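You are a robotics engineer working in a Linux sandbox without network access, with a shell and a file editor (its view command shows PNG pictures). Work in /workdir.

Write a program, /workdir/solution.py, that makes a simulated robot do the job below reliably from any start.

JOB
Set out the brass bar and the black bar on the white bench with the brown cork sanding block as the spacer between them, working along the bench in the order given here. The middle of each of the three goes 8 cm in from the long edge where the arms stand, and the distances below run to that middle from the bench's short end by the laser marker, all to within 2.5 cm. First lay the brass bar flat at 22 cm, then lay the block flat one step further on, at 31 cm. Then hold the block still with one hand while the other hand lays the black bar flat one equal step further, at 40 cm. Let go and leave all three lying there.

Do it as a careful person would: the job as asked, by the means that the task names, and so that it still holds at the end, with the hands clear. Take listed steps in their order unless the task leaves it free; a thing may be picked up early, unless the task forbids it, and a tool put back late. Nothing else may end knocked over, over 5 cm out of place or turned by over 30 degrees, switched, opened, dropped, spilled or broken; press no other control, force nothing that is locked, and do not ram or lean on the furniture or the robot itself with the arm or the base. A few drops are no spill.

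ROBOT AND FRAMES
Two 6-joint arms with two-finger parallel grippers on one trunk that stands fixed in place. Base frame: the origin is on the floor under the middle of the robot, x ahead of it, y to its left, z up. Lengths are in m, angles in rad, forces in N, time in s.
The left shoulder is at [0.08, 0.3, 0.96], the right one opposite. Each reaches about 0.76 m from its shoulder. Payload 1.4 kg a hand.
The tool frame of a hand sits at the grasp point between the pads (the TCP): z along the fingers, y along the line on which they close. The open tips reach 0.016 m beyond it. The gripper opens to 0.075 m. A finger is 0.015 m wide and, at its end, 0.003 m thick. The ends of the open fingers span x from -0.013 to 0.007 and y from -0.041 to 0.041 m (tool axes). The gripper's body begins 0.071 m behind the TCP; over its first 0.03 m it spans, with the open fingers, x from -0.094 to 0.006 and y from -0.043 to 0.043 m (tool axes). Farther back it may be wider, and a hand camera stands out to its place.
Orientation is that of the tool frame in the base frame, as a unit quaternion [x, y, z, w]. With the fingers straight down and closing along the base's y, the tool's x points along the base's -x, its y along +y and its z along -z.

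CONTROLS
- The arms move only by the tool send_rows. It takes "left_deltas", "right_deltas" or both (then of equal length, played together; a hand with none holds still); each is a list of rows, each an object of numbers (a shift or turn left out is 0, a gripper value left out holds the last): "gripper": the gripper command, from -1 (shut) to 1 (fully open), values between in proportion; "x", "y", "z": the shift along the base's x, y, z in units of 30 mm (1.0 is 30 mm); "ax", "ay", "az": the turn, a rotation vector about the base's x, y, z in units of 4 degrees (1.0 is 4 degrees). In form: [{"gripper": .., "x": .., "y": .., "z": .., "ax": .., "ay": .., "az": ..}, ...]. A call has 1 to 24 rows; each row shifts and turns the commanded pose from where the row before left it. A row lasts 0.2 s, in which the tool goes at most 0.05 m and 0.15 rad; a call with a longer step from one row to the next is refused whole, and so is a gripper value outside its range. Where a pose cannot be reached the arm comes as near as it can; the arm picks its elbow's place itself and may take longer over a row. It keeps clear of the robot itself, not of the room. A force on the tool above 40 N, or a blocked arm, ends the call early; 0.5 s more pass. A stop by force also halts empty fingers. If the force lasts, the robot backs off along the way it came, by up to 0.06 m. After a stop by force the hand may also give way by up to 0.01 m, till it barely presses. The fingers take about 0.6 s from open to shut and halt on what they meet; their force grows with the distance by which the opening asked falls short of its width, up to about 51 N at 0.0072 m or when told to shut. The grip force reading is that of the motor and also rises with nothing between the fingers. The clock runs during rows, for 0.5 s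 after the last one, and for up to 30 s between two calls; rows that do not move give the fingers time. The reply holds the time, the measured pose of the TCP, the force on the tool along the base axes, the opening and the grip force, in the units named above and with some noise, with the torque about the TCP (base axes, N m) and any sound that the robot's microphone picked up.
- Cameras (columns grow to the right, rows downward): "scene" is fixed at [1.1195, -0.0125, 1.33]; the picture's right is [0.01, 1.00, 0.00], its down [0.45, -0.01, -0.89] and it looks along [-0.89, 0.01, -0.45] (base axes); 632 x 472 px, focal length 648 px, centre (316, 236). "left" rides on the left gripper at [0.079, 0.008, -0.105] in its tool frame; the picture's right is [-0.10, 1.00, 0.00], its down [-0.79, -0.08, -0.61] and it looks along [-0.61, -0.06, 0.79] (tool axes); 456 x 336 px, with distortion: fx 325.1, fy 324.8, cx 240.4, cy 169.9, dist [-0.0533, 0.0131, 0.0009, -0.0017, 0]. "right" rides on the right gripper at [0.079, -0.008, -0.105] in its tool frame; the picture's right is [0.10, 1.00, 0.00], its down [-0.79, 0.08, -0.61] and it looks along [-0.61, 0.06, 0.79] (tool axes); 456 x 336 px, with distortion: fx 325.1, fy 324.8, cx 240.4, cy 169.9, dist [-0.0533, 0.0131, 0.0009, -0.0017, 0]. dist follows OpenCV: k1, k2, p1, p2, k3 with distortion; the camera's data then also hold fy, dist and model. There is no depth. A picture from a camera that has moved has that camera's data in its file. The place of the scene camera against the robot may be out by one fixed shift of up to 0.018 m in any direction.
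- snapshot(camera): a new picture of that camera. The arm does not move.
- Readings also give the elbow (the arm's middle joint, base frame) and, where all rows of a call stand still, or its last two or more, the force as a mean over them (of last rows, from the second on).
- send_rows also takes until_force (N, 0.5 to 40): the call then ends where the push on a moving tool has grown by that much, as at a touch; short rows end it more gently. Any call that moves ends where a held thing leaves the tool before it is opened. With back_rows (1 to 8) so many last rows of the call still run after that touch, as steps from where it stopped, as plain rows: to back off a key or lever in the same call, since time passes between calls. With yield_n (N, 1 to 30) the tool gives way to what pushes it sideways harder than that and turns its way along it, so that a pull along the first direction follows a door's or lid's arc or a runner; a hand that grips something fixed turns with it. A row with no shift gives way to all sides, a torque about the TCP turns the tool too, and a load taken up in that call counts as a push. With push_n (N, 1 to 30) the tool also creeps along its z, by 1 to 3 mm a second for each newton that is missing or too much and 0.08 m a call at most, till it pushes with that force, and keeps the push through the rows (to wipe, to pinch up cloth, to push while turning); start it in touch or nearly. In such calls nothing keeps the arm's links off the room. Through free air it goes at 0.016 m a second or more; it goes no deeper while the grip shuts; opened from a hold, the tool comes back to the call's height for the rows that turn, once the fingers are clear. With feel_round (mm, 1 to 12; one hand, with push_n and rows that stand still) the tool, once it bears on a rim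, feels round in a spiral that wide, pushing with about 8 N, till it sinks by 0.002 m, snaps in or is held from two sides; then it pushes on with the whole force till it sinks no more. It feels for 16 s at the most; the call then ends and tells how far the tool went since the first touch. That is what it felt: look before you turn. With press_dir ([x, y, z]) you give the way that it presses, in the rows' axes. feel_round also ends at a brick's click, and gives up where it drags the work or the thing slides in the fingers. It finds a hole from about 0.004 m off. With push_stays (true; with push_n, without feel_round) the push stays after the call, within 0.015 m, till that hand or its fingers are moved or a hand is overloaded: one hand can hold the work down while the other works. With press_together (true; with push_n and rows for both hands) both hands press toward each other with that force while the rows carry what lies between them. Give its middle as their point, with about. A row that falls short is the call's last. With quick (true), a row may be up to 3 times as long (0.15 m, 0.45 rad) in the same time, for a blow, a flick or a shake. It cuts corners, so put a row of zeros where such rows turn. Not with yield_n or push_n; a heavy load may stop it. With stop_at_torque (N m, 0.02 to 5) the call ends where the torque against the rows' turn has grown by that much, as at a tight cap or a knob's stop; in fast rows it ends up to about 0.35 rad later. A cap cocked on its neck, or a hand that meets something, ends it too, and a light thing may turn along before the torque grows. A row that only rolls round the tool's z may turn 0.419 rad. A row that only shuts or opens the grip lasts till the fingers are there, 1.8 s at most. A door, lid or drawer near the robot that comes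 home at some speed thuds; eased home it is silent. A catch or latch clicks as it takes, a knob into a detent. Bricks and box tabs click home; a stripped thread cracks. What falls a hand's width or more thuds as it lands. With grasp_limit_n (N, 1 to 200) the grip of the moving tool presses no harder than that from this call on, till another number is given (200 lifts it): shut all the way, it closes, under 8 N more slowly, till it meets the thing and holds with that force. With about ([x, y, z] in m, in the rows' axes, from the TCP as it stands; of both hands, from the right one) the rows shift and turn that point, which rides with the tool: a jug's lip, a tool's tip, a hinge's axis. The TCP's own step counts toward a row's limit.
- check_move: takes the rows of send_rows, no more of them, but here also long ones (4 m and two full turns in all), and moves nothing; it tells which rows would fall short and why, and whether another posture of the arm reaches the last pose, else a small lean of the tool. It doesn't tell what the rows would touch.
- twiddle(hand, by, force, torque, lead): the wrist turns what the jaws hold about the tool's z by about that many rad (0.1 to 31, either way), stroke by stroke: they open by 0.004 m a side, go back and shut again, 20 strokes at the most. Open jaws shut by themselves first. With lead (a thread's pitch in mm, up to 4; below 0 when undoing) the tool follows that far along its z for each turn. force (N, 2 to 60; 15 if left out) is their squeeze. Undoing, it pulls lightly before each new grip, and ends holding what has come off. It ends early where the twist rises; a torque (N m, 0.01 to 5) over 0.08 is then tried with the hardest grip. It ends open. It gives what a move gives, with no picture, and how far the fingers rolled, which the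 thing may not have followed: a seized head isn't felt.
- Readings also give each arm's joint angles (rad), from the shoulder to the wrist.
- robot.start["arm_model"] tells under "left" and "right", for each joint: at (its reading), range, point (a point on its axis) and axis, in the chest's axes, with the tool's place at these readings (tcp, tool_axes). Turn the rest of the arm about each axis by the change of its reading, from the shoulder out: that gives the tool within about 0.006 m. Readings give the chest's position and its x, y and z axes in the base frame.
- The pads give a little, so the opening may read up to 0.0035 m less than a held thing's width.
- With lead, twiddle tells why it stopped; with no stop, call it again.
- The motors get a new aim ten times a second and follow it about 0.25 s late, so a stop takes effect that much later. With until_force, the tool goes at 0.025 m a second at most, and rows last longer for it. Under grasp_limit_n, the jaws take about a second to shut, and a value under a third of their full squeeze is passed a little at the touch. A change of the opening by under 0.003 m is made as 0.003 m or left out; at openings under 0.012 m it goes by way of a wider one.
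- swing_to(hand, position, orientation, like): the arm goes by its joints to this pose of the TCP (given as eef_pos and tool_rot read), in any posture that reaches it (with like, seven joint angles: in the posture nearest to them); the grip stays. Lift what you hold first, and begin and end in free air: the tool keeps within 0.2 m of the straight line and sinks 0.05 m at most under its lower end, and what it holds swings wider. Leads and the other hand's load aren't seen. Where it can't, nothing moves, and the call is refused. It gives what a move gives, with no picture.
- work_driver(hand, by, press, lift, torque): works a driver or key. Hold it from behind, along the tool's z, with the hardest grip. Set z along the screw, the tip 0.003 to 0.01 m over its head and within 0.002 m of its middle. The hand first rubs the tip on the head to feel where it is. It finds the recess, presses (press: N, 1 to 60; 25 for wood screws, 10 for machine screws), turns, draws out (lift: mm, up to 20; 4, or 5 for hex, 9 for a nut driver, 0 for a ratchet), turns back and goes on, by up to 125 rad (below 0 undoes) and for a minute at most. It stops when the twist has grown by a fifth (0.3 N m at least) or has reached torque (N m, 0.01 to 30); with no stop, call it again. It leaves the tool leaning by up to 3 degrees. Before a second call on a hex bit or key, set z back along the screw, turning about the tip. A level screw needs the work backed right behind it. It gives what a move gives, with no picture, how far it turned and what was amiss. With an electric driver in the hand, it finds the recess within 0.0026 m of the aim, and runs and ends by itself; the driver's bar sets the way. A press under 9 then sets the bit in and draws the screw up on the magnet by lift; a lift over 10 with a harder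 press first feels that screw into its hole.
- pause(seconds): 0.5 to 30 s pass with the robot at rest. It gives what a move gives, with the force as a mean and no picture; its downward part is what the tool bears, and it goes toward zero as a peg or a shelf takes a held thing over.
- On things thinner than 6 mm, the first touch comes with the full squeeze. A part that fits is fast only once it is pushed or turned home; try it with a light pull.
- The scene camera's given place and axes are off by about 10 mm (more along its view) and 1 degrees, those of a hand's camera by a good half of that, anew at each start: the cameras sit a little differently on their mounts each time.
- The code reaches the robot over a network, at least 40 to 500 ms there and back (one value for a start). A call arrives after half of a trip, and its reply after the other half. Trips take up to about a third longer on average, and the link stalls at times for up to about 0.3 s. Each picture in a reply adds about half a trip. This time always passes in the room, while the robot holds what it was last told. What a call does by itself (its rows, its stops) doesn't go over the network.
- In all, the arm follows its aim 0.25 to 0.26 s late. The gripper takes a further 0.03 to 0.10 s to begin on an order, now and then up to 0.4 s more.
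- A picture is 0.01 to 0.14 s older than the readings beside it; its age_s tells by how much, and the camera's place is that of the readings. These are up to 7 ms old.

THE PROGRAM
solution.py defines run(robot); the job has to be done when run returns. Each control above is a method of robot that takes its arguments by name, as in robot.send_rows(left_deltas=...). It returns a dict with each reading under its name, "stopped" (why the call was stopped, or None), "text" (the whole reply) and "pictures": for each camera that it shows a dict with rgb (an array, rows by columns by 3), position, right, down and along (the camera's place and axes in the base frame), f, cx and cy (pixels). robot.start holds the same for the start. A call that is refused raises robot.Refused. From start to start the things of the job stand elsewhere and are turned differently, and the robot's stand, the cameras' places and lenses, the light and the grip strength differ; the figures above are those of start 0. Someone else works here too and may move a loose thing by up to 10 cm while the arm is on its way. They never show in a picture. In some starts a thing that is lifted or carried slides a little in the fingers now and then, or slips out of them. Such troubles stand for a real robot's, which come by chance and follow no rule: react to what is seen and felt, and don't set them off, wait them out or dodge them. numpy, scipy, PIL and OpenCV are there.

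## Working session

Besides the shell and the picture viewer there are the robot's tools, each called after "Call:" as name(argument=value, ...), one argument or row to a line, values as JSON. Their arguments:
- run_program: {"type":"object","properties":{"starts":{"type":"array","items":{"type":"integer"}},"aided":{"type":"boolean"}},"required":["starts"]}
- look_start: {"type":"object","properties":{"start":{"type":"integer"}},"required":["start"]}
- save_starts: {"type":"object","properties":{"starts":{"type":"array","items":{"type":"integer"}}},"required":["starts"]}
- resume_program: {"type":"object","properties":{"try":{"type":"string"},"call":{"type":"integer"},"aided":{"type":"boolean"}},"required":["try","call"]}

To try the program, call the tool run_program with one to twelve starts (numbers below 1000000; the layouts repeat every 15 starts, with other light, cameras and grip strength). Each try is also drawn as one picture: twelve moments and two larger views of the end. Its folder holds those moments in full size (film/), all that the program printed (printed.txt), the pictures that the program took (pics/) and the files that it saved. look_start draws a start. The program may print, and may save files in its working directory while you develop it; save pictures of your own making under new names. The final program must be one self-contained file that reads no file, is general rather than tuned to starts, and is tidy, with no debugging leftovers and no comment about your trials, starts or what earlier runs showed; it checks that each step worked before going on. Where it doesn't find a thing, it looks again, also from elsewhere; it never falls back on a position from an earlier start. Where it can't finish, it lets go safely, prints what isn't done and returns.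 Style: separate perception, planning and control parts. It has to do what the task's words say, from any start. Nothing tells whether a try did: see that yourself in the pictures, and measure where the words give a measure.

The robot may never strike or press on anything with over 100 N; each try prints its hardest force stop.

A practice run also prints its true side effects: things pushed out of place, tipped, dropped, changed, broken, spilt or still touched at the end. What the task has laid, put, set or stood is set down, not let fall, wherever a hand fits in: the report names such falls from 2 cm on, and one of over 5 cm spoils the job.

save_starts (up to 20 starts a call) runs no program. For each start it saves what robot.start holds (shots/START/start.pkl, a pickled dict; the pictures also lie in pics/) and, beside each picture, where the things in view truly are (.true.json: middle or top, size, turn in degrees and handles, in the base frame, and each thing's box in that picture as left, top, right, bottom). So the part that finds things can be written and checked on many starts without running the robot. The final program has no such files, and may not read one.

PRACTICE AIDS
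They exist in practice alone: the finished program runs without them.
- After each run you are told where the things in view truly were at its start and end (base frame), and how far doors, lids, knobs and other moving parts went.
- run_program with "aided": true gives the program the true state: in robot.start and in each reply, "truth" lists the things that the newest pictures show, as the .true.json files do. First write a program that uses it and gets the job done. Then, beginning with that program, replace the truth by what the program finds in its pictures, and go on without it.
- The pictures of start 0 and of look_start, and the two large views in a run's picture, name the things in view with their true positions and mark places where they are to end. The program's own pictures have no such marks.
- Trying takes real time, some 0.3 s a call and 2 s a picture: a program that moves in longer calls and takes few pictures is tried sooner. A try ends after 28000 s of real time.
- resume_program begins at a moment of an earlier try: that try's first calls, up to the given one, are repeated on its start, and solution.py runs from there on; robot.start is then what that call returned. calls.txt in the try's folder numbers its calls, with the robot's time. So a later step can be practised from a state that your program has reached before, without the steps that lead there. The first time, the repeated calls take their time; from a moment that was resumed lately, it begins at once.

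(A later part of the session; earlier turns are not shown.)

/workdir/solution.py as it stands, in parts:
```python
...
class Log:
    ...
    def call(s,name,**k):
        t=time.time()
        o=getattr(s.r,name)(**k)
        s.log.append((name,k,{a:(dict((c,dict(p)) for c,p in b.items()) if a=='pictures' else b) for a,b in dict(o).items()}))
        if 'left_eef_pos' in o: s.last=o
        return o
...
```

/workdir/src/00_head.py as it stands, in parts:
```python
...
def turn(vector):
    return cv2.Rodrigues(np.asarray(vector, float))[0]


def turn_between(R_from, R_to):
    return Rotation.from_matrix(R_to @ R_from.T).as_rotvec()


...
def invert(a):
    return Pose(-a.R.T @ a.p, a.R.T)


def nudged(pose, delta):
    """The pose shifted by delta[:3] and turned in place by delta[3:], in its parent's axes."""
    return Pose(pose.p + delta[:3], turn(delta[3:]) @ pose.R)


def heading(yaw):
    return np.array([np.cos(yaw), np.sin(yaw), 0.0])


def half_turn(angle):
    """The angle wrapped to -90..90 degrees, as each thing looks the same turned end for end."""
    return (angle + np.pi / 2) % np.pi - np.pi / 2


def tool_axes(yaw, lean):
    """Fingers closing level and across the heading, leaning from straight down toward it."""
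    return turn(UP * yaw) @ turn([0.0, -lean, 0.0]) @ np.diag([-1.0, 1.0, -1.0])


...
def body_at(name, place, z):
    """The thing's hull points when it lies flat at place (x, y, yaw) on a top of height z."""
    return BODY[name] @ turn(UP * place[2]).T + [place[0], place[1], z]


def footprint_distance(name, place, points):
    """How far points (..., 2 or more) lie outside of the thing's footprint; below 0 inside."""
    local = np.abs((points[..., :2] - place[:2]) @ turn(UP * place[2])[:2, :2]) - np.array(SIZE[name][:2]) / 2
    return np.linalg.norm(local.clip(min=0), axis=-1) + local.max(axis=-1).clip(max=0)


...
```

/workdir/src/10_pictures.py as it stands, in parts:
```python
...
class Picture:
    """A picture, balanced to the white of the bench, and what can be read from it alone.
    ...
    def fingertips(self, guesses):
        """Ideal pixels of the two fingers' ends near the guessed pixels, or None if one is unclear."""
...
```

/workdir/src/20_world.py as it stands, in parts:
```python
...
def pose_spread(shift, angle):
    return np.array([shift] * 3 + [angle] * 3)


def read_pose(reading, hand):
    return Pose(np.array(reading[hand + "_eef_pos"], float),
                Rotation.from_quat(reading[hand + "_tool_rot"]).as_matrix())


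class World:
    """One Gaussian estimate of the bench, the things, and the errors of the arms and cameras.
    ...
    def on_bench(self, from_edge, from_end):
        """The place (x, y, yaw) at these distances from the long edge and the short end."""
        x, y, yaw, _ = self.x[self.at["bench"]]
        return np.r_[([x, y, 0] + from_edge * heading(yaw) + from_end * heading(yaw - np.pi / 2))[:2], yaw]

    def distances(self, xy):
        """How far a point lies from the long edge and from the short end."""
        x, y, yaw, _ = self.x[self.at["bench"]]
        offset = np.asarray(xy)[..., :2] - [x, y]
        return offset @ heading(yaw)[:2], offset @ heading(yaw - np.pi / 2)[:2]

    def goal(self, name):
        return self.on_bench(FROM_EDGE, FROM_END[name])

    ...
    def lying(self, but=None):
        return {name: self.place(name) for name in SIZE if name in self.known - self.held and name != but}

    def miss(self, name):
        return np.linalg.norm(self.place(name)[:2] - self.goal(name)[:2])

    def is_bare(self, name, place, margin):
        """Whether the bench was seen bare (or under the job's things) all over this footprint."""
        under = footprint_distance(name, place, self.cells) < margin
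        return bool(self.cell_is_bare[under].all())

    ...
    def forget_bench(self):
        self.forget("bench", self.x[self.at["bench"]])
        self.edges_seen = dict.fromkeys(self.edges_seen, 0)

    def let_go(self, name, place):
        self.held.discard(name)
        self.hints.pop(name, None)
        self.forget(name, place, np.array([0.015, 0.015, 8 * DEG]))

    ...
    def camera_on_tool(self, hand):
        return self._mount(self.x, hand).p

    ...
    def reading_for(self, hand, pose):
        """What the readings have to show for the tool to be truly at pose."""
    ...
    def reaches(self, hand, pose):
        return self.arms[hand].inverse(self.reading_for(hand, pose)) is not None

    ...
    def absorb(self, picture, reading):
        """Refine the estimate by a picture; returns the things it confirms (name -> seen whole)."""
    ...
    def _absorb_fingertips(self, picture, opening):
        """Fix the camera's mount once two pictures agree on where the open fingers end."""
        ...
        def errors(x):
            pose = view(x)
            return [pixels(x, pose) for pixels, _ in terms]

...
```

```bash
cd /workdir; cat > src/30_planning.py <<'E'

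# ======================================================================== planning

Grasp = namedtuple("Grasp", "hand lean along height opening skew")
Grasp.__doc__ = """How a hand takes a thing: its lean, the TCP's offset along the thing and its height
over the thing's foot, the opening on the way in, and the hand's heading against the thing's."""

OWN_HAND = {BRASS: "left", BLOCK: "left", BLACK: "right"}
SIDE = {"left": 1.0, "right": -1.0}
CARRY_HEIGHT = 0.022
HIGH_CARRY = 0.043
TRAVEL_HEIGHT = 0.07
RELEASE_OPENING = {BRASS: 0.030, BLOCK: FULL_OPENING, BLACK: 0.028}
BEST_LEAN = {BRASS: 30, BLOCK: 30, BLACK: 45}
SWAY_BESIDE_HOLDER = 12 * DEG


def hand_points(opening, camera):
    """Points on the hand's outside, in its tool frame."""
    points = []
    for back in (0.0, 0.012, 0.022, 0.032, 0.045, 0.06, 0.075, 0.087):
        thick = min(0.003 + 0.42 * max(back - 0.012, 0.0), 0.033)
        points += itertools.product((0.007, -0.002 - 0.6 * back),
                                    (opening / 2, opening / 2 + thick, -opening / 2, -opening / 2 - thick),
                                    (TIP_REACH - back,))
    points += itertools.product(np.linspace(-0.094, 0.006, 6), np.linspace(-0.045, 0.045, 5), (-0.071, -0.086, -0.101))
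    points += [(-0.044 + 0.034 * np.cos(a), 0.034 * np.sin(a), z)
               for a in np.arange(8) * np.pi / 4 for z in np.arange(-0.12, -0.25, -0.02)]
    points += [camera + corner for corner in itertools.product((-0.013, 0.013), repeat=3)]
    points += list(np.linspace(camera, (0.0, 0.0, -0.12), 5))
    return np.array(points, float)


def placed(pose, points):
    return points @ pose.R.T + pose.p


def raised(pose, height):
    return Pose(pose.p + UP * height, pose.R)


def between(a, b, share):
    return nudged(a, share * np.r_[b.p - a.p, turn_between(a.R, b.R)])


def tip_depth(lean):
    """How far the fingertips reach below the TCP."""
    return TIP_REACH * np.cos(lean) + 0.006 * np.sin(lean)


class Planner:
    """Chooses views, grasps, paths and free places from the world's estimate; moves nothing."""

    def __init__(self, world):
        self.world = world

    # ---- poses

    def grasp_pose(self, grasp, place):
        yaw = place[2] + grasp.skew
        p = [place[0], place[1], self.world.z + grasp.height] + grasp.along * heading(place[2])
        return Pose(p, tool_axes(yaw, grasp.lean))

    def hover_pose(self, name, grasp, place):
        """Above the grasp, with the fingertips just clear of the thing's top."""
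        tips = grasp.height - tip_depth(grasp.lean)
        return raised(self.grasp_pose(grasp, place), SIZE[name][2] - tips + (0.010 if name == BLOCK else 0.018))

    def view_pose(self, hand, name, place, lean):
        """A pose within reach from which the hand's camera sees the whole thing past the fingertips."""
        distance = 0.115 if name == BLOCK else 0.09
        aim = np.array([place[0], place[1], self.world.z + SIZE[name][2] / 2])
        aim -= (0.012 if name == BLOCK else 0.0) * heading(place[2])
        bearing = np.arctan2(*(aim - self.world.arms[hand].points[0])[1::-1])
        for yaw in (place[2], (place[2] + bearing) / 2, bearing):
            for tilt in np.arange(np.clip(lean, 20 * DEG, 42 * DEG), 53 * DEG, 5 * DEG):
                R = tool_axes(yaw, tilt)
                pose = Pose(aim - distance * R[:, 2], R)
                pose.p[2] = max(pose.p[2], self.world.z + TRAVEL_HEIGHT)
                if self.world.reaches(hand, pose):
                    return pose
        return None

    def overview_pose(self, hand, from_edge, from_end, yaw=0.0, height=0.12):
        """A pose over this point of the bench, as upright as the arm can manage there."""
        x, y, bench_yaw = self.world.on_bench(from_edge, from_end)
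        for lean in np.arange(0, 46, 5) * DEG:
            pose = Pose(np.array([x, y, self.world.z + height]), tool_axes(bench_yaw + yaw, lean))
            if self.world.reaches(hand, pose):
                return pose
        return None

    def rest_pose(self, hand):
        shoulder = self.world.arms[hand].points[1]
        return Pose(np.array([shoulder[0] + 0.22, shoulder[1], self.world.z + 0.125]), tool_axes(0.0, 5 * DEG))

    def swayed(self, pose, hand):
        """The pose tipped about the fingertips toward the hand's own side, to make room for the other."""
        tips = pose.p + pose.R @ [0.003, 0.0, TIP_REACH]
        ahead = np.cross(pose.R[:, 1], UP)
        R = turn(-SIDE[hand] * SWAY_BESIDE_HOLDER * ahead)
        return Pose(tips + R @ (pose.p - tips) + UP * 0.002, R @ pose.R)

    # ---- clearances

    def hand_at(self, hand, pose, opening):
        return placed(pose, hand_points(opening, self.world.camera_on_tool(hand)))

    def clearance(self, points, things):
        """The least distance from points to the things (name -> place)."""
        gaps = [1.0]
        for name, place in things.items():
            beside, above = footprint_distance(name, place, points), points[..., 2] - self.world.z - SIZE[name][2]
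            gaps.append((np.hypot(beside.clip(min=0), above.clip(min=0)) + np.maximum(beside, above).clip(max=0)).min())
        return min(gaps)

    @staticmethod
    def gap(points, others):
        return 1.0 if others is None else np.linalg.norm(points[:, None] - others, axis=-1).min()

    def in_the_way(self, name, place):
        """The things that lie where this one is to be laid, or too near for the fingers."""
        length, width, _ = SIZE[name]
        spread = np.linspace(-1, 1, 9)
        area = np.array([(u * (length / 2 + 0.012), v * (width / 2 + 0.024), 0.0) for u in spread for v in spread])
        area = area @ turn(UP * place[2]).T + [place[0], place[1], 0.0]
        return [other for other, at in self.world.lying(but=name).items()
                if footprint_distance(other, at, area).min() < 0]

    # ---- grasps

    def _grasp_options(self, name, hands):
        """(cost, grasp) for all ways to take the thing, the most natural ones cheapest."""
        block = name == BLOCK
        for rank, hand in enumerate(hands):
            for lean, along, opening, skew in itertools.product(
                    range(10, 51, 5), (0.0, -0.015, -0.03, 0.015) if block else (-0.005, -0.018, 0.012),
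                    (FULL_OPENING,) if block else (0.040, 0.028),
                    (0, 180, -8, 8) if block else (0, 180, -15, 15, -30, 30)):
                cost = (20 * rank + abs(lean - BEST_LEAN[name]) / 8 + 70 * abs(along) + (opening < 0.03)
                        + (2 if skew == 180 else abs(skew) / 3))
                height = tip_depth(lean * DEG) + (0.007 if block else 0.0)
                yield cost, Grasp(hand, lean * DEG, along, height, opening, skew * DEG)

    def laying_pose(self, grasp, target):
        """Where the tool goes to lay what it holds, squared up in its fingers, at the target."""
        reversed_ = abs(grasp.skew) > np.pi / 2
        return self.grasp_pose(grasp._replace(skew=0.0, along=-grasp.along if reversed_ else grasp.along), target)

    def grasp(self, name, target, hands, holder=None):
        """The best grasp that can take the thing to the target past the holder's points, or None."""
        place, others = self.world.place(name), self.world.lying(but=name)
        best = None
        for cost, grasp in sorted(self._grasp_options(name, hands)):
            if best and cost >= best[0]:
                break
            if abs((place[2] + grasp.skew + np.pi) % (2 * np.pi) - np.pi) > 110 * DEG:
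                continue
            pick, hover = self.grasp_pose(grasp, place), self.hover_pose(name, grasp, place)
            lay = self.laying_pose(grasp, target)
            if holder is not None:
                lay = self.swayed(lay, grasp.hand)
            at_pick = self.hand_at(grasp.hand, pick, grasp.opening)
            at_lay = self.hand_at(grasp.hand, lay, RELEASE_OPENING[name])
            camera = placed(pick, self.world.camera_on_tool(grasp.hand))
            room = min(self.clearance(np.vstack([at_pick, at_lay]), others), camera[2] - self.world.z - 0.013)
            cost += 600 * max(0.012 - room, 0.0)
            if room < 0.002 or best and cost >= best[0]:
                continue
            if holder is not None and self.gap(self.hand_at(grasp.hand, hover, FULL_OPENING), holder) < 0.025:
                continue
            if all(self.world.reaches(grasp.hand, pose) for pose in (hover, raised(lay, HIGH_CARRY), pick, lay)):
                best = cost, grasp
        return best and best[1]

    def holding_grasp(self):
        """The left hand's grip on the laid block: upright at its far end, to leave room beside it."""
        place = self.world.place(BLOCK)
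        for lean, along in [(lean * DEG, along) for along in (0.036, 0.025) for lean in range(10, 36, 3)]:
            grasp = Grasp("left", lean, along, tip_depth(lean) + 0.008, FULL_OPENING, 0.0)
            if self.world.reaches("left", self.hover_pose(BLOCK, grasp, place)):
                return grasp
        return None

    # ---- carrying

    def carry_path(self, name, grasp, pick, lay):
        """Poses that take the held thing low over the bench, round the other things where possible."""
        others = self.world.lying(but=name)
        rest = Pose(np.array([0.0, 0.0, self.world.z + grasp.height]), tool_axes(0.0, grasp.lean))
        along = -grasp.along if abs(grasp.skew) < np.pi / 2 else grasp.along
        grid = np.array(list(itertools.product(np.linspace(-0.5, 0.5, 7), (-0.5, 0, 0.5), (0,)))) * SIZE[name]
        load = placed(invert(rest), grid + [along, 0.0, self.world.z])
        hand = np.vstack([hand_points(SIZE[name][1], self.world.camera_on_tool(grasp.hand)), load])
        low, high = np.minimum(pick.p, lay.p), np.maximum(pick.p, lay.p)
        vias = [None] + list(itertools.product(np.linspace(low[0] - 0.03, high[0], 6),
                                               np.linspace(low[1] - 0.03, high[1] + 0.03, 6)))
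        options = []
        for height, via in itertools.product((CARRY_HEIGHT, HIGH_CARRY), vias):
            path = [raised(pick, height), raised(lay, height)]
            if via:
                path.insert(1, Pose(np.array([*via, path[0].p[2]]), between(pick, lay, 0.5).R))
            poses = [between(a, b, share) for a, b in zip(path, path[1:]) for share in np.linspace(0.1, 0.9, 9)]
            room = self.clearance(np.array([placed(pose, hand) for pose in poses]), others)
            shadow = self.clearance(np.array([placed(pose, load) for pose in poses]) - UP * height, others)
            length = sum(np.linalg.norm(b.p - a.p) for a, b in zip(path, path[1:]))
            cost = length + 0.02 * bool(via) + 10 * height + 50 * max(0.012 - room, 0) + 8 * max(0.015 - shadow, 0)
            options.append((cost, path))
        options.sort(key=lambda option: option[0])
        return next(path for _, path in options if len(path) == 2 or self.world.reaches(grasp.hand, path[1]))

    def parking_places(self, name):
        """Free places for the thing, clear of the row that is to be laid, nearest first."""
        here, others = self.world.place(name), self.world.lying(but=name)
        goals = {thing: self.world.goal(thing) for thing in SIZE}
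        places = []
        for from_edge, from_end in itertools.product(np.arange(0.08, 0.25, 0.015), np.arange(0.07, 0.62, 0.02)):
            place = self.world.on_bench(from_edge, from_end)
            foot = body_at(name, place, self.world.z)
            holder_room = footprint_distance(BLOCK, goals[BLOCK], foot).min()
            if (min(self.clearance(foot, goals), self.clearance(foot, others)) > 0.035
                    and (name != BLACK or (holder_room > 0.11 and from_end > FROM_END[BLACK]))
                    and self.world.is_bare(name, place, 0.02)):
                places.append(place)
        return sorted(places, key=lambda place: np.linalg.norm(place[:2] - here[:2]))

E
cat > src/40_control.py <<'E'

# ======================================================================== control

SHIFT_UNIT, TURN_UNIT, MOST_ROWS = 0.030, 4 * DEG, 24


class Setback(Exception):
    """A step didn't work out and has to be taken again."""


class Hands:
    """Moves the arms to true poses, by way of the world's estimate of their errors."""

    def __init__(self, robot, world):
        self.robot, self.world = robot, world
        self.reading = robot.start

    def pose(self, hand):
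        return self.world.tool(self.reading, hand)

    def opening(self, hand):
        return self.reading[hand + "_gripper_width"]

    def look(self, camera):
        picture = Picture(camera, self.robot.snapshot(camera=camera)["pictures"][camera])
        return self.world.absorb(picture, self.reading)

    def _send(self, hand, rows, **options):
        """Play the rows; returns why they were stopped, or None."""
        for first in range(0, len(rows), MOST_ROWS):
            self.reading = self.robot.send_rows(**{hand + "_deltas": rows[first:first + MOST_ROWS]}, **options)
            if self.reading["stopped"]:
                break
        return self.reading["stopped"]

    @staticmethod
    def _rows(delta, step, eased=True):
        """Rows that add up to the shift and turn in delta, none of them longer than step."""
        span = max(np.linalg.norm(delta[:3]) / step, np.linalg.norm(delta[3:]) / min(4 * step, 0.14))
        count = int(span * (np.pi / 2 if eased else 1.0)) + 1
        shares = np.linspace(0.0, 1.0, count + 1)
        shares = np.diff((1 - np.cos(np.pi * shares)) / 2 if eased else shares)
        units = delta / pose_spread(SHIFT_UNIT, TURN_UNIT)
        return [dict(zip(("x", "y", "z", "ax", "ay", "az"), (units * share).tolist())) for share in shares]

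    @staticmethod
    def _grip_value(opening):
        return float(np.clip(2 * opening / FULL_OPENING - 1, -1.0, 1.0))

    def _way_to(self, hand, pose):
        now, aim = read_pose(self.reading, hand), self.world.reading_for(hand, pose)
        return np.r_[aim.p - now.p, turn_between(now.R, aim.R)]

    def move(self, hand, pose, step=0.04, opening=None):
        rows = self._rows(self._way_to(hand, pose), step)
        if opening is not None:
            rows[0]["gripper"] = self._grip_value(opening)
        stopped = self._send(hand, rows)
        if stopped:
            raise Setback(f"the {hand} hand was stopped on its way ({stopped})")

    def settle(self, hand, pose, across=0.0015, otherwise=0.004):
        """Take up what the joints' friction has left of a move, most exactly across the fingers."""
        for _ in range(4):
            way = self._way_to(hand, pose)
            if (abs(way[:3] @ pose.R[:, 1]) < across and np.linalg.norm(way[:3]) < otherwise
                    and np.linalg.norm(way[3:]) < 1.5 * DEG):
                return
            self.move(hand, pose, step=0.02)
        if np.linalg.norm(self._way_to(hand, pose)[:3]) > 0.012:
            raise Setback(f"the {hand} hand didn't get where it was sent")

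    def travel(self, hand, pose, opening=None):
        """Take the empty hand to the pose, rising clear of the things first."""
        now = self.pose(hand)
        lacking = self.world.z + TRAVEL_HEIGHT - now.p[2]
        if lacking > 0.012:
            self.move(hand, Pose(now.p + UP * lacking - 0.3 * lacking * now.R[:, 2] * [1, 1, 0], now.R), step=0.025)
        self.move(hand, pose, opening=opening)
        if np.linalg.norm(self._way_to(hand, pose)[:3]) > 0.015:
            self.move(hand, pose)

    def lower(self, hand, pose, beyond=0.0):
        """Go down to the pose, and that far beyond it, until something bears the hand.

        A stop that the next push gets past was only friction.  Returns the height left over the pose.
        """
        aim = raised(pose, -beyond)
        for force in (7.0, 9.0, 11.0, 11.0, 11.0):
            before = self.pose(hand).p[2]
            way = self._way_to(hand, aim)
            stopped = self._send(hand, self._rows(way, 0.005, eased=False), until_force=force)
            after = self.pose(hand).p[2]
            if (stopped and force > 7.0 and before - after < 0.0012) or (not stopped and after < aim.p[2] + 0.003):
                break
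        return self.pose(hand).p[2] - pose.p[2]

    def press(self, hand, depth):
        """Set the aim this far under the tool, so that the soft joints press it down lightly."""
        self._send(hand, self._rows(np.r_[-UP * depth, 0.0, 0.0, 0.0], 0.003, eased=False))

    def open(self, hand, opening):
        self._send(hand, [{"gripper": self._grip_value(opening)}, {}])

    def shut(self, hand):
        self._send(hand, [{"gripper": -1.0}, {}])

    def grips(self, hand, name):
        return -0.0055 < self.opening(hand) - SIZE[name][1] < 0.004 and self.reading[hand + "_finger_force"] > 5.0

E
cat > src/50_job.py <<'E'

# ======================================================================== the job

ORDER = (BRASS, BLOCK, BLACK)
GOOD_ENOUGH = 0.012
MOST_ATTEMPTS = 16


class Job:
    def __init__(self, robot):
        self.world = World(robot.start)
        self.plan = Planner(self.world)
        self.hands = Hands(robot, self.world)
        self.in_hand = {}
        self.laid = []
        for camera in HANDS:
            self.world._absorb_fingertips(Picture(camera, robot.start["pictures"][camera]), self.hands.opening(camera))
        self.world.absorb(Picture("scene", robot.start["pictures"]["scene"]), robot.start)

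    def say(self, text):
        print(f"[{self.hands.reading['time_s']:5.1f} s] {text}")

    def where(self, name):
        from_edge, from_end = self.world.distances(self.world.place(name))
        return f"{100 * from_end:.1f} cm from the end and {100 * from_edge:.1f} cm from the edge"

    # ---- looking

    def look_from(self, hand, pose):
        if pose is None:
            return {}
        self.hands.travel(hand, pose, opening=FULL_OPENING)
        return self.hands.look(hand)

    def rest(self, hand):
        pose = self.plan.rest_pose(hand)
        if np.linalg.norm(self.hands.pose(hand).p - pose.p) > 0.03:
            self.hands.travel(hand, pose)

    def survey(self):
        """Find the bench's corner, and learn each arm's errors, from views that have to agree."""
        world, plan = self.world, self.plan
        for hand in HANDS:
            self.rest(hand)
        self.hands.look("left")
        for shift in (0.0, -0.06, 0.08, -0.12):
            world.forget_bench()
            for from_edge, from_end, yaw in ((-0.03, 0.01, 0), (-0.04, 0.13, 25), (-0.01, 0.07, -15), (-0.02, 0.27, -10)):
                self.look_from("left", plan.overview_pose("left", from_edge, from_end + shift, yaw * DEG))
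                if world.edges_seen[SHORT_END]:
                    shift = 0.0
            if min(world.edges_seen.values()) >= 2:
                break
        else:
            raise Setback("the bench's corner wasn't found")
        self.rest("left")
        for from_edge, from_end, yaw in ((-0.04, 0.55, 0), (-0.03, 0.43, 25)):
            self.look_from("right", plan.overview_pose("right", from_edge, from_end, yaw * DEG))
        self.rest("right")
        self.hands.look("scene")

    def hands_for(self, name):
        """The free hands, the thing's own first."""
        return sorted((hand for hand in HANDS if hand not in self.in_hand), key=lambda hand: hand != OWN_HAND[name])

    def make_way_for(self, hand):
        for other in HANDS:
            if other != hand and other not in self.in_hand:
                self.rest(other)

    def look_at(self, name, hand, lean, place=None):
        """Bring the hand's camera to the thing, following it if it has moved; True once it is seen whole."""
        self.make_way_for(hand)
        for _ in range(3):
            place = self.world.place(name) if place is None else place
            seen = self.look_from(hand, self.plan.view_pose(hand, name, place, lean))
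            moved = self.world.place(name) - place
            if seen.get(name) and np.linalg.norm(moved[:2]) < 0.02 and abs(half_turn(moved[2])) < 15 * DEG:
                return True
            if name not in seen:
                return False
            place = None
        return False

    def find(self, name, hand, lean):
        """See the thing from close by: where it is thought to be, else wherever it shows."""
        world = self.world
        if name in world.known and self.look_at(name, hand, lean):
            return
        self.say(f"looking for the {name}")
        if self.in_hand:
            if self.hands.look("scene").get(name) and self.look_at(name, hand, lean):
                return
            raise Setback(f"the {name} isn't where it was")
        for searcher, pose in self.search_views(name):
            if pose is None:
                self.rest(hand)
                seen = self.hands.look("scene")
            else:
                self.make_way_for(searcher)
                seen = self.look_from(searcher, pose)
            if name in seen or name in world.hints:
                place = world.place(name) if name in seen else world.hints.pop(name)
                if self.look_at(name, hand, lean, place):
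                    return
        raise Setback(f"the {name} wasn't found")

    def search_views(self, name):
        yield None, None
        stops = [("left", 0.06), ("left", 0.15), ("left", 0.24), ("left", 0.33),
                 ("right", 0.42), ("right", 0.51), ("right", 0.60), ("right", 0.69)]
        last = self.world.distances(self.world.place(name))[1] if name in self.world.known else FROM_END[name]
        for from_edge in (0.02, 0.10, -0.05):
            for hand, from_end in sorted(stops, key=lambda stop: abs(stop[1] - last)):
                pose = self.plan.overview_pose(hand, from_edge, from_end, height=0.13)
                if pose is not None:
                    yield hand, pose

    # ---- handling

    def take(self, name, grasp):
        """From a view of the thing, close the fingers on it; returns the grasp as it turned out."""
        hands, plan, hand = self.hands, self.plan, grasp.hand
        planned = self.world.place(name)
        hands.move(hand, raised(plan.hover_pose(name, grasp, planned), 0.008), step=0.03)
        seen = hands.look(hand)
        place = self.world.place(name)
        if name not in seen or np.linalg.norm((place - planned)[:2]) > 0.015 or abs(half_turn(place[2] - planned[2])) > 8 * DEG:
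            raise Setback(f"the {name} is no longer under the hand")
        place[2] = planned[2] + half_turn(place[2] - planned[2])
        hover, pick = plan.hover_pose(name, grasp, place), plan.grasp_pose(grasp, place)
        hands.move(hand, hover, step=0.01, opening=grasp.opening)
        hands.settle(hand, hover, across=0.0012 if name == BLOCK else 0.0025, otherwise=0.006)
        left_over = hands.lower(hand, pick, beyond=0.0 if name == BLOCK else 0.012)
        if left_over > 0.008:
            raise Setback(f"the fingers met something {1000 * left_over:.0f} mm above the grip on the {name}")
        hands.shut(hand)
        if not hands.grips(hand, name):
            found = hands.opening(hand)
            hands.open(hand, grasp.opening)
            raise Setback(f"the fingers closed to {1000 * found:.0f} mm and missed the {name}")
        self.in_hand[hand] = name
        tool = hands.pose(hand).p
        return grasp._replace(along=(tool - [*place[:2], 0.0]) @ heading(place[2]), height=tool[2] - self.world.z)

    def carry(self, name, grasp, path):
        """Follow the path with the thing in the hand, checking the grip after each leg."""
        hands, hand = self.hands, grasp.hand
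        self.world.held.add(name)
        try:
            for pose in path:
                hands.move(hand, pose, step=0.02)
                if abs(hands.pose(hand).p[2] - pose.p[2]) > 0.005:
                    hands.move(hand, pose, step=0.02)
                if not hands.grips(hand, name):
                    break
            else:
                hands.settle(hand, path[-1], across=0.003, otherwise=0.005)
        except Setback:
            if hands.grips(hand, name):
                raise
        if not hands.grips(hand, name):
            self.release(hand)
            raise Setback(f"the {name} slipped out of the fingers")

    def set_down(self, hand, pose):
        """Lower what the hand holds until the bench bears it, and let go."""
        self.hands.lower(hand, pose, beyond=0.012)
        self.release(hand)

    def release(self, hand):
        name = self.in_hand.pop(hand)
        self.hands.open(hand, RELEASE_OPENING[name])
        tool = self.hands.pose(hand)
        if name in self.world.held:
            across = tool.R[:, 1]
            self.world.let_go(name, np.r_[tool.p[:2], np.arctan2(-across[0], across[1])])
        self.hands.move(hand, raised(tool, SIZE[name][2] + 0.012), step=0.012)

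    def transfer(self, name, target):
        """Pick the thing up and lay it at the target; returns the hand that did so."""
        hands, plan = self.hands, self.plan
        holder = plan.hand_at("left", hands.pose("left"), SIZE[BLOCK][1]) if self.in_hand else None
        grasp = plan.grasp(name, target, self.hands_for(name), holder)
        hand = grasp.hand if grasp else self.hands_for(name)[0]
        self.find(name, hand, grasp.lean if grasp else BEST_LEAN[name] * DEG)
        hands.look("scene")
        grasp = plan.grasp(name, target, [hand], holder)
        if grasp is None or plan.in_the_way(name, target):
            raise Setback(f"no clear way to take the {name} where it goes")
        grasp = self.take(name, grasp)
        pick, lay = hands.pose(hand), plan.laying_pose(grasp, target)
        if holder is None:
            path = plan.carry_path(name, grasp, pick, lay)
        else:
            beside = plan.laying_pose(grasp, self.world.on_bench(FROM_EDGE, FROM_END[BLACK] + 0.04))
            lay = plan.swayed(lay, hand)
            path = plan.carry_path(name, grasp, pick, plan.swayed(beside, hand)) + [raised(lay, 0.016)]
        self.carry(name, grasp, path)
        self.set_down(hand, lay)
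        self.world.let_go(name, target)
        if holder is not None:
            hands.move(hand, raised(plan.swayed(beside, hand), 0.045), step=0.02)
        return hand

    def park(self, name):
        self.say(f"moving the {name} out of the way")
        for place in self.plan.parking_places(name)[:12]:
            if self.plan.grasp(name, place, self.hands_for(name)):
                self.transfer(name, place)
                return
        raise Setback(f"no free place for the {name}")

    def hold_block(self):
        self.find(BLOCK, "left", 20 * DEG)
        grasp = self.plan.holding_grasp()
        if grasp is None or self.world.miss(BLOCK) > TOLERANCE - 0.007:
            raise Setback("the block isn't where it can be held")
        self.take(BLOCK, grasp)
        self.hands.press("left", 0.004)
        self.say("holding the block")

    def lay(self, name):
        """One step of the job, with a look at the result; raises Setback unless the thing lies right."""
        world, plan = self.world, self.plan
        for other in plan.in_the_way(name, world.goal(name)):
            self.park(other)
        if name == BLACK:
            self.find(BLACK, "right", BEST_LEAN[BLACK] * DEG)
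            hold = plan.holding_grasp()
            holder = hold and plan.hand_at("left", plan.grasp_pose(hold, world.place(BLOCK)), SIZE[BLOCK][1])
            if hold and not plan.grasp(BLACK, world.goal(BLACK), ["right"], holder):
                self.park(BLACK)
            self.hold_block()
        hand = self.transfer(name, world.goal(name))
        if name == BLACK:
            still_held = self.hands.grips("left", BLOCK)
            self.rest("right")
            self.release("left")
            if not still_held:
                raise Setback("the block wasn't held throughout")
        self.find(name, hand, 20 * DEG)
        self.say(f"the {name} lies {self.where(name)}")
        if world.miss(name) > GOOD_ENOUGH:
            raise Setback(f"the {name} is {1000 * world.miss(name):.0f} mm off")
        self.laid.append(name)

    def free_hands(self):
        """Set down whatever a hand still holds, right where it is, and take both hands clear."""
        for hand in ("right", "left"):
            if hand in self.in_hand:
                name, tool = self.in_hand[hand], self.hands.pose(hand)
                if name in self.world.held:
                    self.set_down(hand, raised(tool, self.world.z + TIP_REACH - tool.p[2]))
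                else:
                    self.release(hand)
            self.rest(hand)

    def check_row(self):
        """Look at the row; the first thing that is no longer in place undoes the steps from it on."""
        seen = self.hands.look("scene")
        for index, name in enumerate(list(self.laid)):
            if not seen.get(name) or self.world.miss(name) > GOOD_ENOUGH:
                self.find(name, OWN_HAND[name], 20 * DEG)
            if self.world.miss(name) > TOLERANCE - 0.007:
                self.say(f"the {name} has been moved to {self.where(name)}")
                del self.laid[index:]
                return

    def work(self):
        surveyed = False
        for _ in range(MOST_ATTEMPTS):
            try:
                if not surveyed:
                    self.survey()
                    surveyed = True
                if len(self.laid) < len(ORDER):
                    self.lay(ORDER[len(self.laid)])
                self.free_hands()
                self.check_row()
                if len(self.laid) == len(ORDER):
                    return
            except Setback as setback:
                self.say(setback)
                self.free_hands()
                self.hands.look("scene")


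def run(robot):
    job = Job(robot)
    try:
        job.work()
    except (Setback, robot.Refused) as trouble:
        job.say(f"giving up: {trouble}")
    job.free_hands()
    for name in ORDER:
        job.say(f"{name}: {job.where(name)}" if name in job.laid else f"NOT DONE: the {name} isn't laid")
E
cat > dev/harness.py <<'E'


# ---------------- dev harness
import pickle as _pk
_run=run
class _Spy:
    def __init__(s,r): s._r=r;s.start=r.start;s.Refused=r.Refused;s.log=[('start',{},dict(r.start))];s.txt=open('trace.txt','w');s.last=r.start
    def __getattr__(s,name):
        def f(**k):
            o=getattr(s._r,name)(**k)
            s.log.append((name,k,{a:(dict((c,dict(p)) for c,p in b.items()) if a=='pictures' else b) for a,b in dict(o).items()}))
            import inspect
            who='/'.join(fr.function for fr in inspect.stack(0)[1:6][::-1] if fr.function not in('_send',))
            if name=='send_rows':
                h='left' if 'left_deltas' in k else 'right';rows=k[h+'_deltas']
                d=np.array([sum(r.get(a,0) for r in rows) for a in 'xyz'])*30
                m=(np.array(o[h+'_eef_pos'])-s.last[h+'_eef_pos'])*1000
                t=_JOB[0].world.tool(o,h)
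                print(len(s.log)-1,o['time_s'],who,h,'n',len(rows),'cmd',d.round(1),'got',m.round(1),'true',(t.p*1000).round(1),'lean %.0f'%(np.arccos(-t.R[2,2])/DEG),'F',o[h+'_wrist_force'],'w',o[h+'_gripper_width'],o[h+'_finger_force'],k.get('until_force',''),(o['stopped'] or '')[:90],file=s.txt,flush=True)
                s.last=o
            else: print(len(s.log)-1,who,k,file=s.txt,flush=True)
            return o
        return f
_JOB=[]
def run(robot):
    np.set_printoptions(suppress=True)
    spy=_Spy(robot)
    i0=Job.__init__
    def init(self,r):_JOB.append(self);i0(self,r)
    Job.__init__=init
    l0=Hands.look
    TN={'brass bar':BRASS,'sanding block':BLOCK,'black aluminium bar':BLACK}
    def look(self,c):
        seen=l0(self,c);W=self.world
        T={TN[t['name']]:np.r_[t['centre'][:2],half_turn((t['yaw']+(0 if t['name']=='sanding block' else 90))*DEG)] for t in spy.log[-1][2].get('truth',[]) if t['name'] in TN}
        print('      seen',(W.x[W.at['bench']]*[1000,1000,57.3,1000]).round(1),list(W.edges_seen.values()),' | '.join(f"{n[:5]}{int(seen[n])} {(W.place(n)*[1000,1000,57.3]).round()} e{((W.place(n)-T[n])*[1000,1000,57.3]).round() if n in T else ''}" for n in seen),'hints',list(W.hints),file=spy.txt,flush=True)
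        return seen
    Hands.look=look
    s0=Job.say
    def say(self,t):s0(self,t);print('>>>',t,file=spy.txt,flush=True)
    Job.say=say
    try:_run(spy)
    finally:_pk.dump(spy.log,open('log.pkl','wb'))
E
cat > dev/build.sh <<'E'
#!/bin/bash
cd /workdir
if [ "$1" = final ]; then cat src/*.py > solution.py; else cat src/*.py dev/harness.py > solution.py; fi
python3 -m py_compile solution.py && rm -rf __pycache__
E
chmod +x dev/build.sh; dev/build.sh
```

```text
(no output)
```

Call:
run_program(
  starts=[1],
  aided=true,
)

```text
start 1: the program ran to its end; ended at 328 s after 254 calls; force stops 0; side effects: none; picture: runs/006_start1/film.png
truly, at the start (base frame, m): brass bar middle [0.562, 0.239, 0.878], turned -90.0 degrees; sanding block middle [0.578, 0.126, 0.89], turned 0.0 degrees; black aluminium bar middle [0.531, -0.077, 0.878], turned -90.0 degrees; bench brush middle [0.642, -0.27, 0.914], turned -87.0 degrees; index card middle [0.68, -0.51, 0.876], turned -88.0 degrees; sponge middle [0.73, -0.17, 0.891]
truly, at the end (base frame, m): brass bar middle [0.423, 0.118, 0.878], turned -90.0 degrees; sanding block middle [0.425, 0.029, 0.89], turned 0.0 degrees; black aluminium bar middle [0.584, -0.109, 0.878], turned -88.0 degrees; bench brush middle [0.642, -0.27, 0.914], turned -87.0 degrees
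truly, parts that move: parts scale tare button slides from 0 (shut) to 2 (open) mm: -0 at the start, -0 to -0 on the way, -0 at the end
[ 53.8 s] the brass bar lies 21.9 cm from the end and 7.5 cm from the edge
[ 70.2 s] the fingers met something 10 mm above the grip on the cork block
[ 87.7 s] the fingers met something 15 mm above the grip on the cork block
[105.0 s] the fingers met something 10 mm above the grip on the cork block
[119.1 s] the fingers met something 16 mm above the grip on the cork block
[132.4 s] the fingers met something 25 mm above the grip on the cork block
[145.8 s] the fingers met something 30 mm above the grip on the cork block
[161.3 s] the fingers met something 12 mm above the grip on the cork block
[174.6 s] the fingers met something 33 mm above the grip on the cork block
[191.3 s] the fingers met something 29 mm above the grip on the cork block
[205.0 s] the fingers met something 35 mm above the grip on the cork block
[236.3 s] the cork block lies 30.8 cm from the end and 7.6 cm from the edge
[243.2 s] moving the black bar out of the way
[278.3 s] the cork block is no longer under the hand
[293.8 s] the cork block is no longer under the hand
[309.3 s] the cork block is no longer under the hand
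[324.7 s] the cork block is no longer under the hand
[328.0 s] brass bar: 22.0 cm from the end and 7.3 cm from the edge
[328.0 s] cork block: 30.8 cm from the end and 7.5 cm from the edge
[328.0 s] NOT DONE: the black bar isn't laid
```

```bash
cd /workdir && ls && ls runs && wc -l src/*.py dev/*.py && cat src/00_head.py
```

```text
dev
pics
runs
shots
solution.py
src
start0
002_start1
003_start13
004_start5
005_start1
005_start10
005_start13
005_start6
006_start1
  136 src/00_head.py
  250 src/10_pictures.py
  302 src/20_world.py
  226 src/30_planning.py
  110 src/40_control.py
  297 src/50_job.py
   31 dev/base.py
   23 dev/e1.py
   29 dev/e2.py
   43 dev/harness.py
   33 dev/kin.py
   12 dev/lib.py
   18 dev/mont.py
   14 dev/showlog.py
   23 dev/t1.py
   13 dev/t2.py
   23 dev/t3.py
    6 dev/t4.py
   24 dev/t5.py
   46 dev/t6.py
   28 dev/t7.py
    9 dev/t8.py
 1696 total
"""Set out the brass bar, the cork block and the black bar in a row along the bench.

Parts: geometry, perception (pictures -> outlines -> one estimate of the bench, the
things and the arms' errors), planning (grasps, views, free places), control (the
arms) and the job itself.  All lengths are in m and all angles in rad.
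"""
import itertools
from collections import namedtuple

import cv2
import numpy as np
from scipy.spatial.transform import Rotation

BRASS, BLOCK, BLACK = "brass bar", "cork block", "black bar"
SIZE = {BRASS: (0.070, 0.013, 0.006), BLOCK: (0.110, 0.062, 0.030), BLACK: (0.070, 0.013, 0.006)}
EDGE_RADIUS = {BRASS: 0.0005, BLOCK: 0.004, BLACK: 0.0005}
FROM_END = {BRASS: 0.22, BLOCK: 0.31, BLACK: 0.40}
FROM_EDGE = 0.08
TOLERANCE = 0.025
BENCH_HEIGHT = 0.875
HANDS = ("left", "right")
FULL_OPENING = 0.075
TIP_REACH = 0.016
DEG = np.pi / 180
UP = np.array([0.0, 0.0, 1.0])


# ======================================================================== geometry

Pose = namedtuple("Pose", "p R")


def turn(vector):
    return cv2.Rodrigues(np.asarray(vector, float))[0]


def turn_between(R_from, R_to):
    return Rotation.from_matrix(R_to @ R_from.T).as_rotvec()


def nearest_rotation(M):
    U, _, Vt = np.linalg.svd(M)
    return U @ Vt


def compose(a, b):
    return Pose(a.p + a.R @ b.p, a.R @ b.R)


def invert(a):
    return Pose(-a.R.T @ a.p, a.R.T)


def nudged(pose, delta):
    """The pose shifted by delta[:3] and turned in place by delta[3:], in its parent's axes."""
    return Pose(pose.p + delta[:3], turn(delta[3:]) @ pose.R)


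def heading(yaw):
    return np.array([np.cos(yaw), np.sin(yaw), 0.0])


def half_turn(angle):
    """The angle wrapped to -90..90 degrees, as each thing looks the same turned end for end."""
    return (angle + np.pi / 2) % np.pi - np.pi / 2


def tool_axes(yaw, lean):
    """Fingers closing level and across the heading, leaning from straight down toward it."""
    return turn(UP * yaw) @ turn([0.0, -lean, 0.0]) @ np.diag([-1.0, 1.0, -1.0])


def rounded_box(size, radius):
    """Points whose convex hull is a box with rounded edges, standing on the origin."""
    ways = np.array([w for w in itertools.product((0, 1), repeat=3) if any(w)], float)
    corner = np.array(size) / 2 - radius + radius * ways / np.linalg.norm(ways, axis=1)[:, None]
    signs = np.array(list(itertools.product((-1, 1), repeat=3)))
    return (signs[:, None] * corner).reshape(-1, 3) + UP * size[2] / 2


BODY = {name: rounded_box(SIZE[name], EDGE_RADIUS[name]) for name in SIZE}


def body_at(name, place, z):
    """The thing's hull points when it lies flat at place (x, y, yaw) on a top of height z."""
    return BODY[name] @ turn(UP * place[2]).T + [place[0], place[1], z]


def footprint_distance(name, place, points):
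    """How far points (..., 2 or more) lie outside of the thing's footprint; below 0 inside."""
    local = np.abs((points[..., :2] - place[:2]) @ turn(UP * place[2])[:2, :2]) - np.array(SIZE[name][:2]) / 2
    return np.linalg.norm(local.clip(min=0), axis=-1) + local.max(axis=-1).clip(max=0)


class Kinematics:
    """One arm's chain of joints, from the model that the robot gives."""

    MARGINS = (0.05, 0.05, 0.3, 0.03, 0.1, 0.05)

    def __init__(self, model, chest):
        self.used = [i for i, axis in enumerate(model["axis"]) if any(axis)]
        self.rest = np.array(model["at"])[self.used]
        self.limits = np.array(model["range"])[self.used] + np.outer(self.MARGINS, [1, -1])
        self.points = np.array(model["point"])[self.used] + chest
        axes = np.array(model["axis"], float)[self.used]
        self.axes = axes / np.linalg.norm(axes, axis=1)[:, None]
        self.tool = Pose(np.array(model["tcp"]) + chest, nearest_rotation(np.array(model["tool_axes"]).T))

    def forward(self, angles):
        """The tool's pose, a point on each joint's axis, and those axes."""
        link, points, axes = Pose(np.zeros(3), np.eye(3)), [], []
        for point, axis, change in zip(self.points, self.axes, angles - self.rest):
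            points.append(link.p + link.R @ point)
            axes.append(link.R @ axis)
            R = turn(axis * change)
            link = compose(link, Pose(point - R @ point, R))
        return compose(link, self.tool), np.array(points), np.array(axes)

    def nearest(self, pose):
        """The joint angles, clear of their limits, that come nearest to the pose, and how near."""
        angles = np.clip(self.rest, *self.limits.T)
        for _ in range(25):
            tool, points, axes = self.forward(angles)
            error = np.r_[pose.p - tool.p, 0.2 * turn_between(tool.R, pose.R)]
            if np.linalg.norm(error) < 5e-4:
                break
            J = np.vstack([np.cross(axes, tool.p - points).T, 0.2 * axes.T])
            step = J.T @ np.linalg.solve(J @ J.T + 2e-5 * np.eye(6), error)
            angles = np.clip(angles + step / max(1.0, np.abs(step).max() / 0.4), *self.limits.T)
        return angles, np.linalg.norm(error)

    def inverse(self, pose):
        """Joint angles that reach the pose, or None."""
        angles, error = self.nearest(pose)
        return angles if error < 1e-3 else None
```

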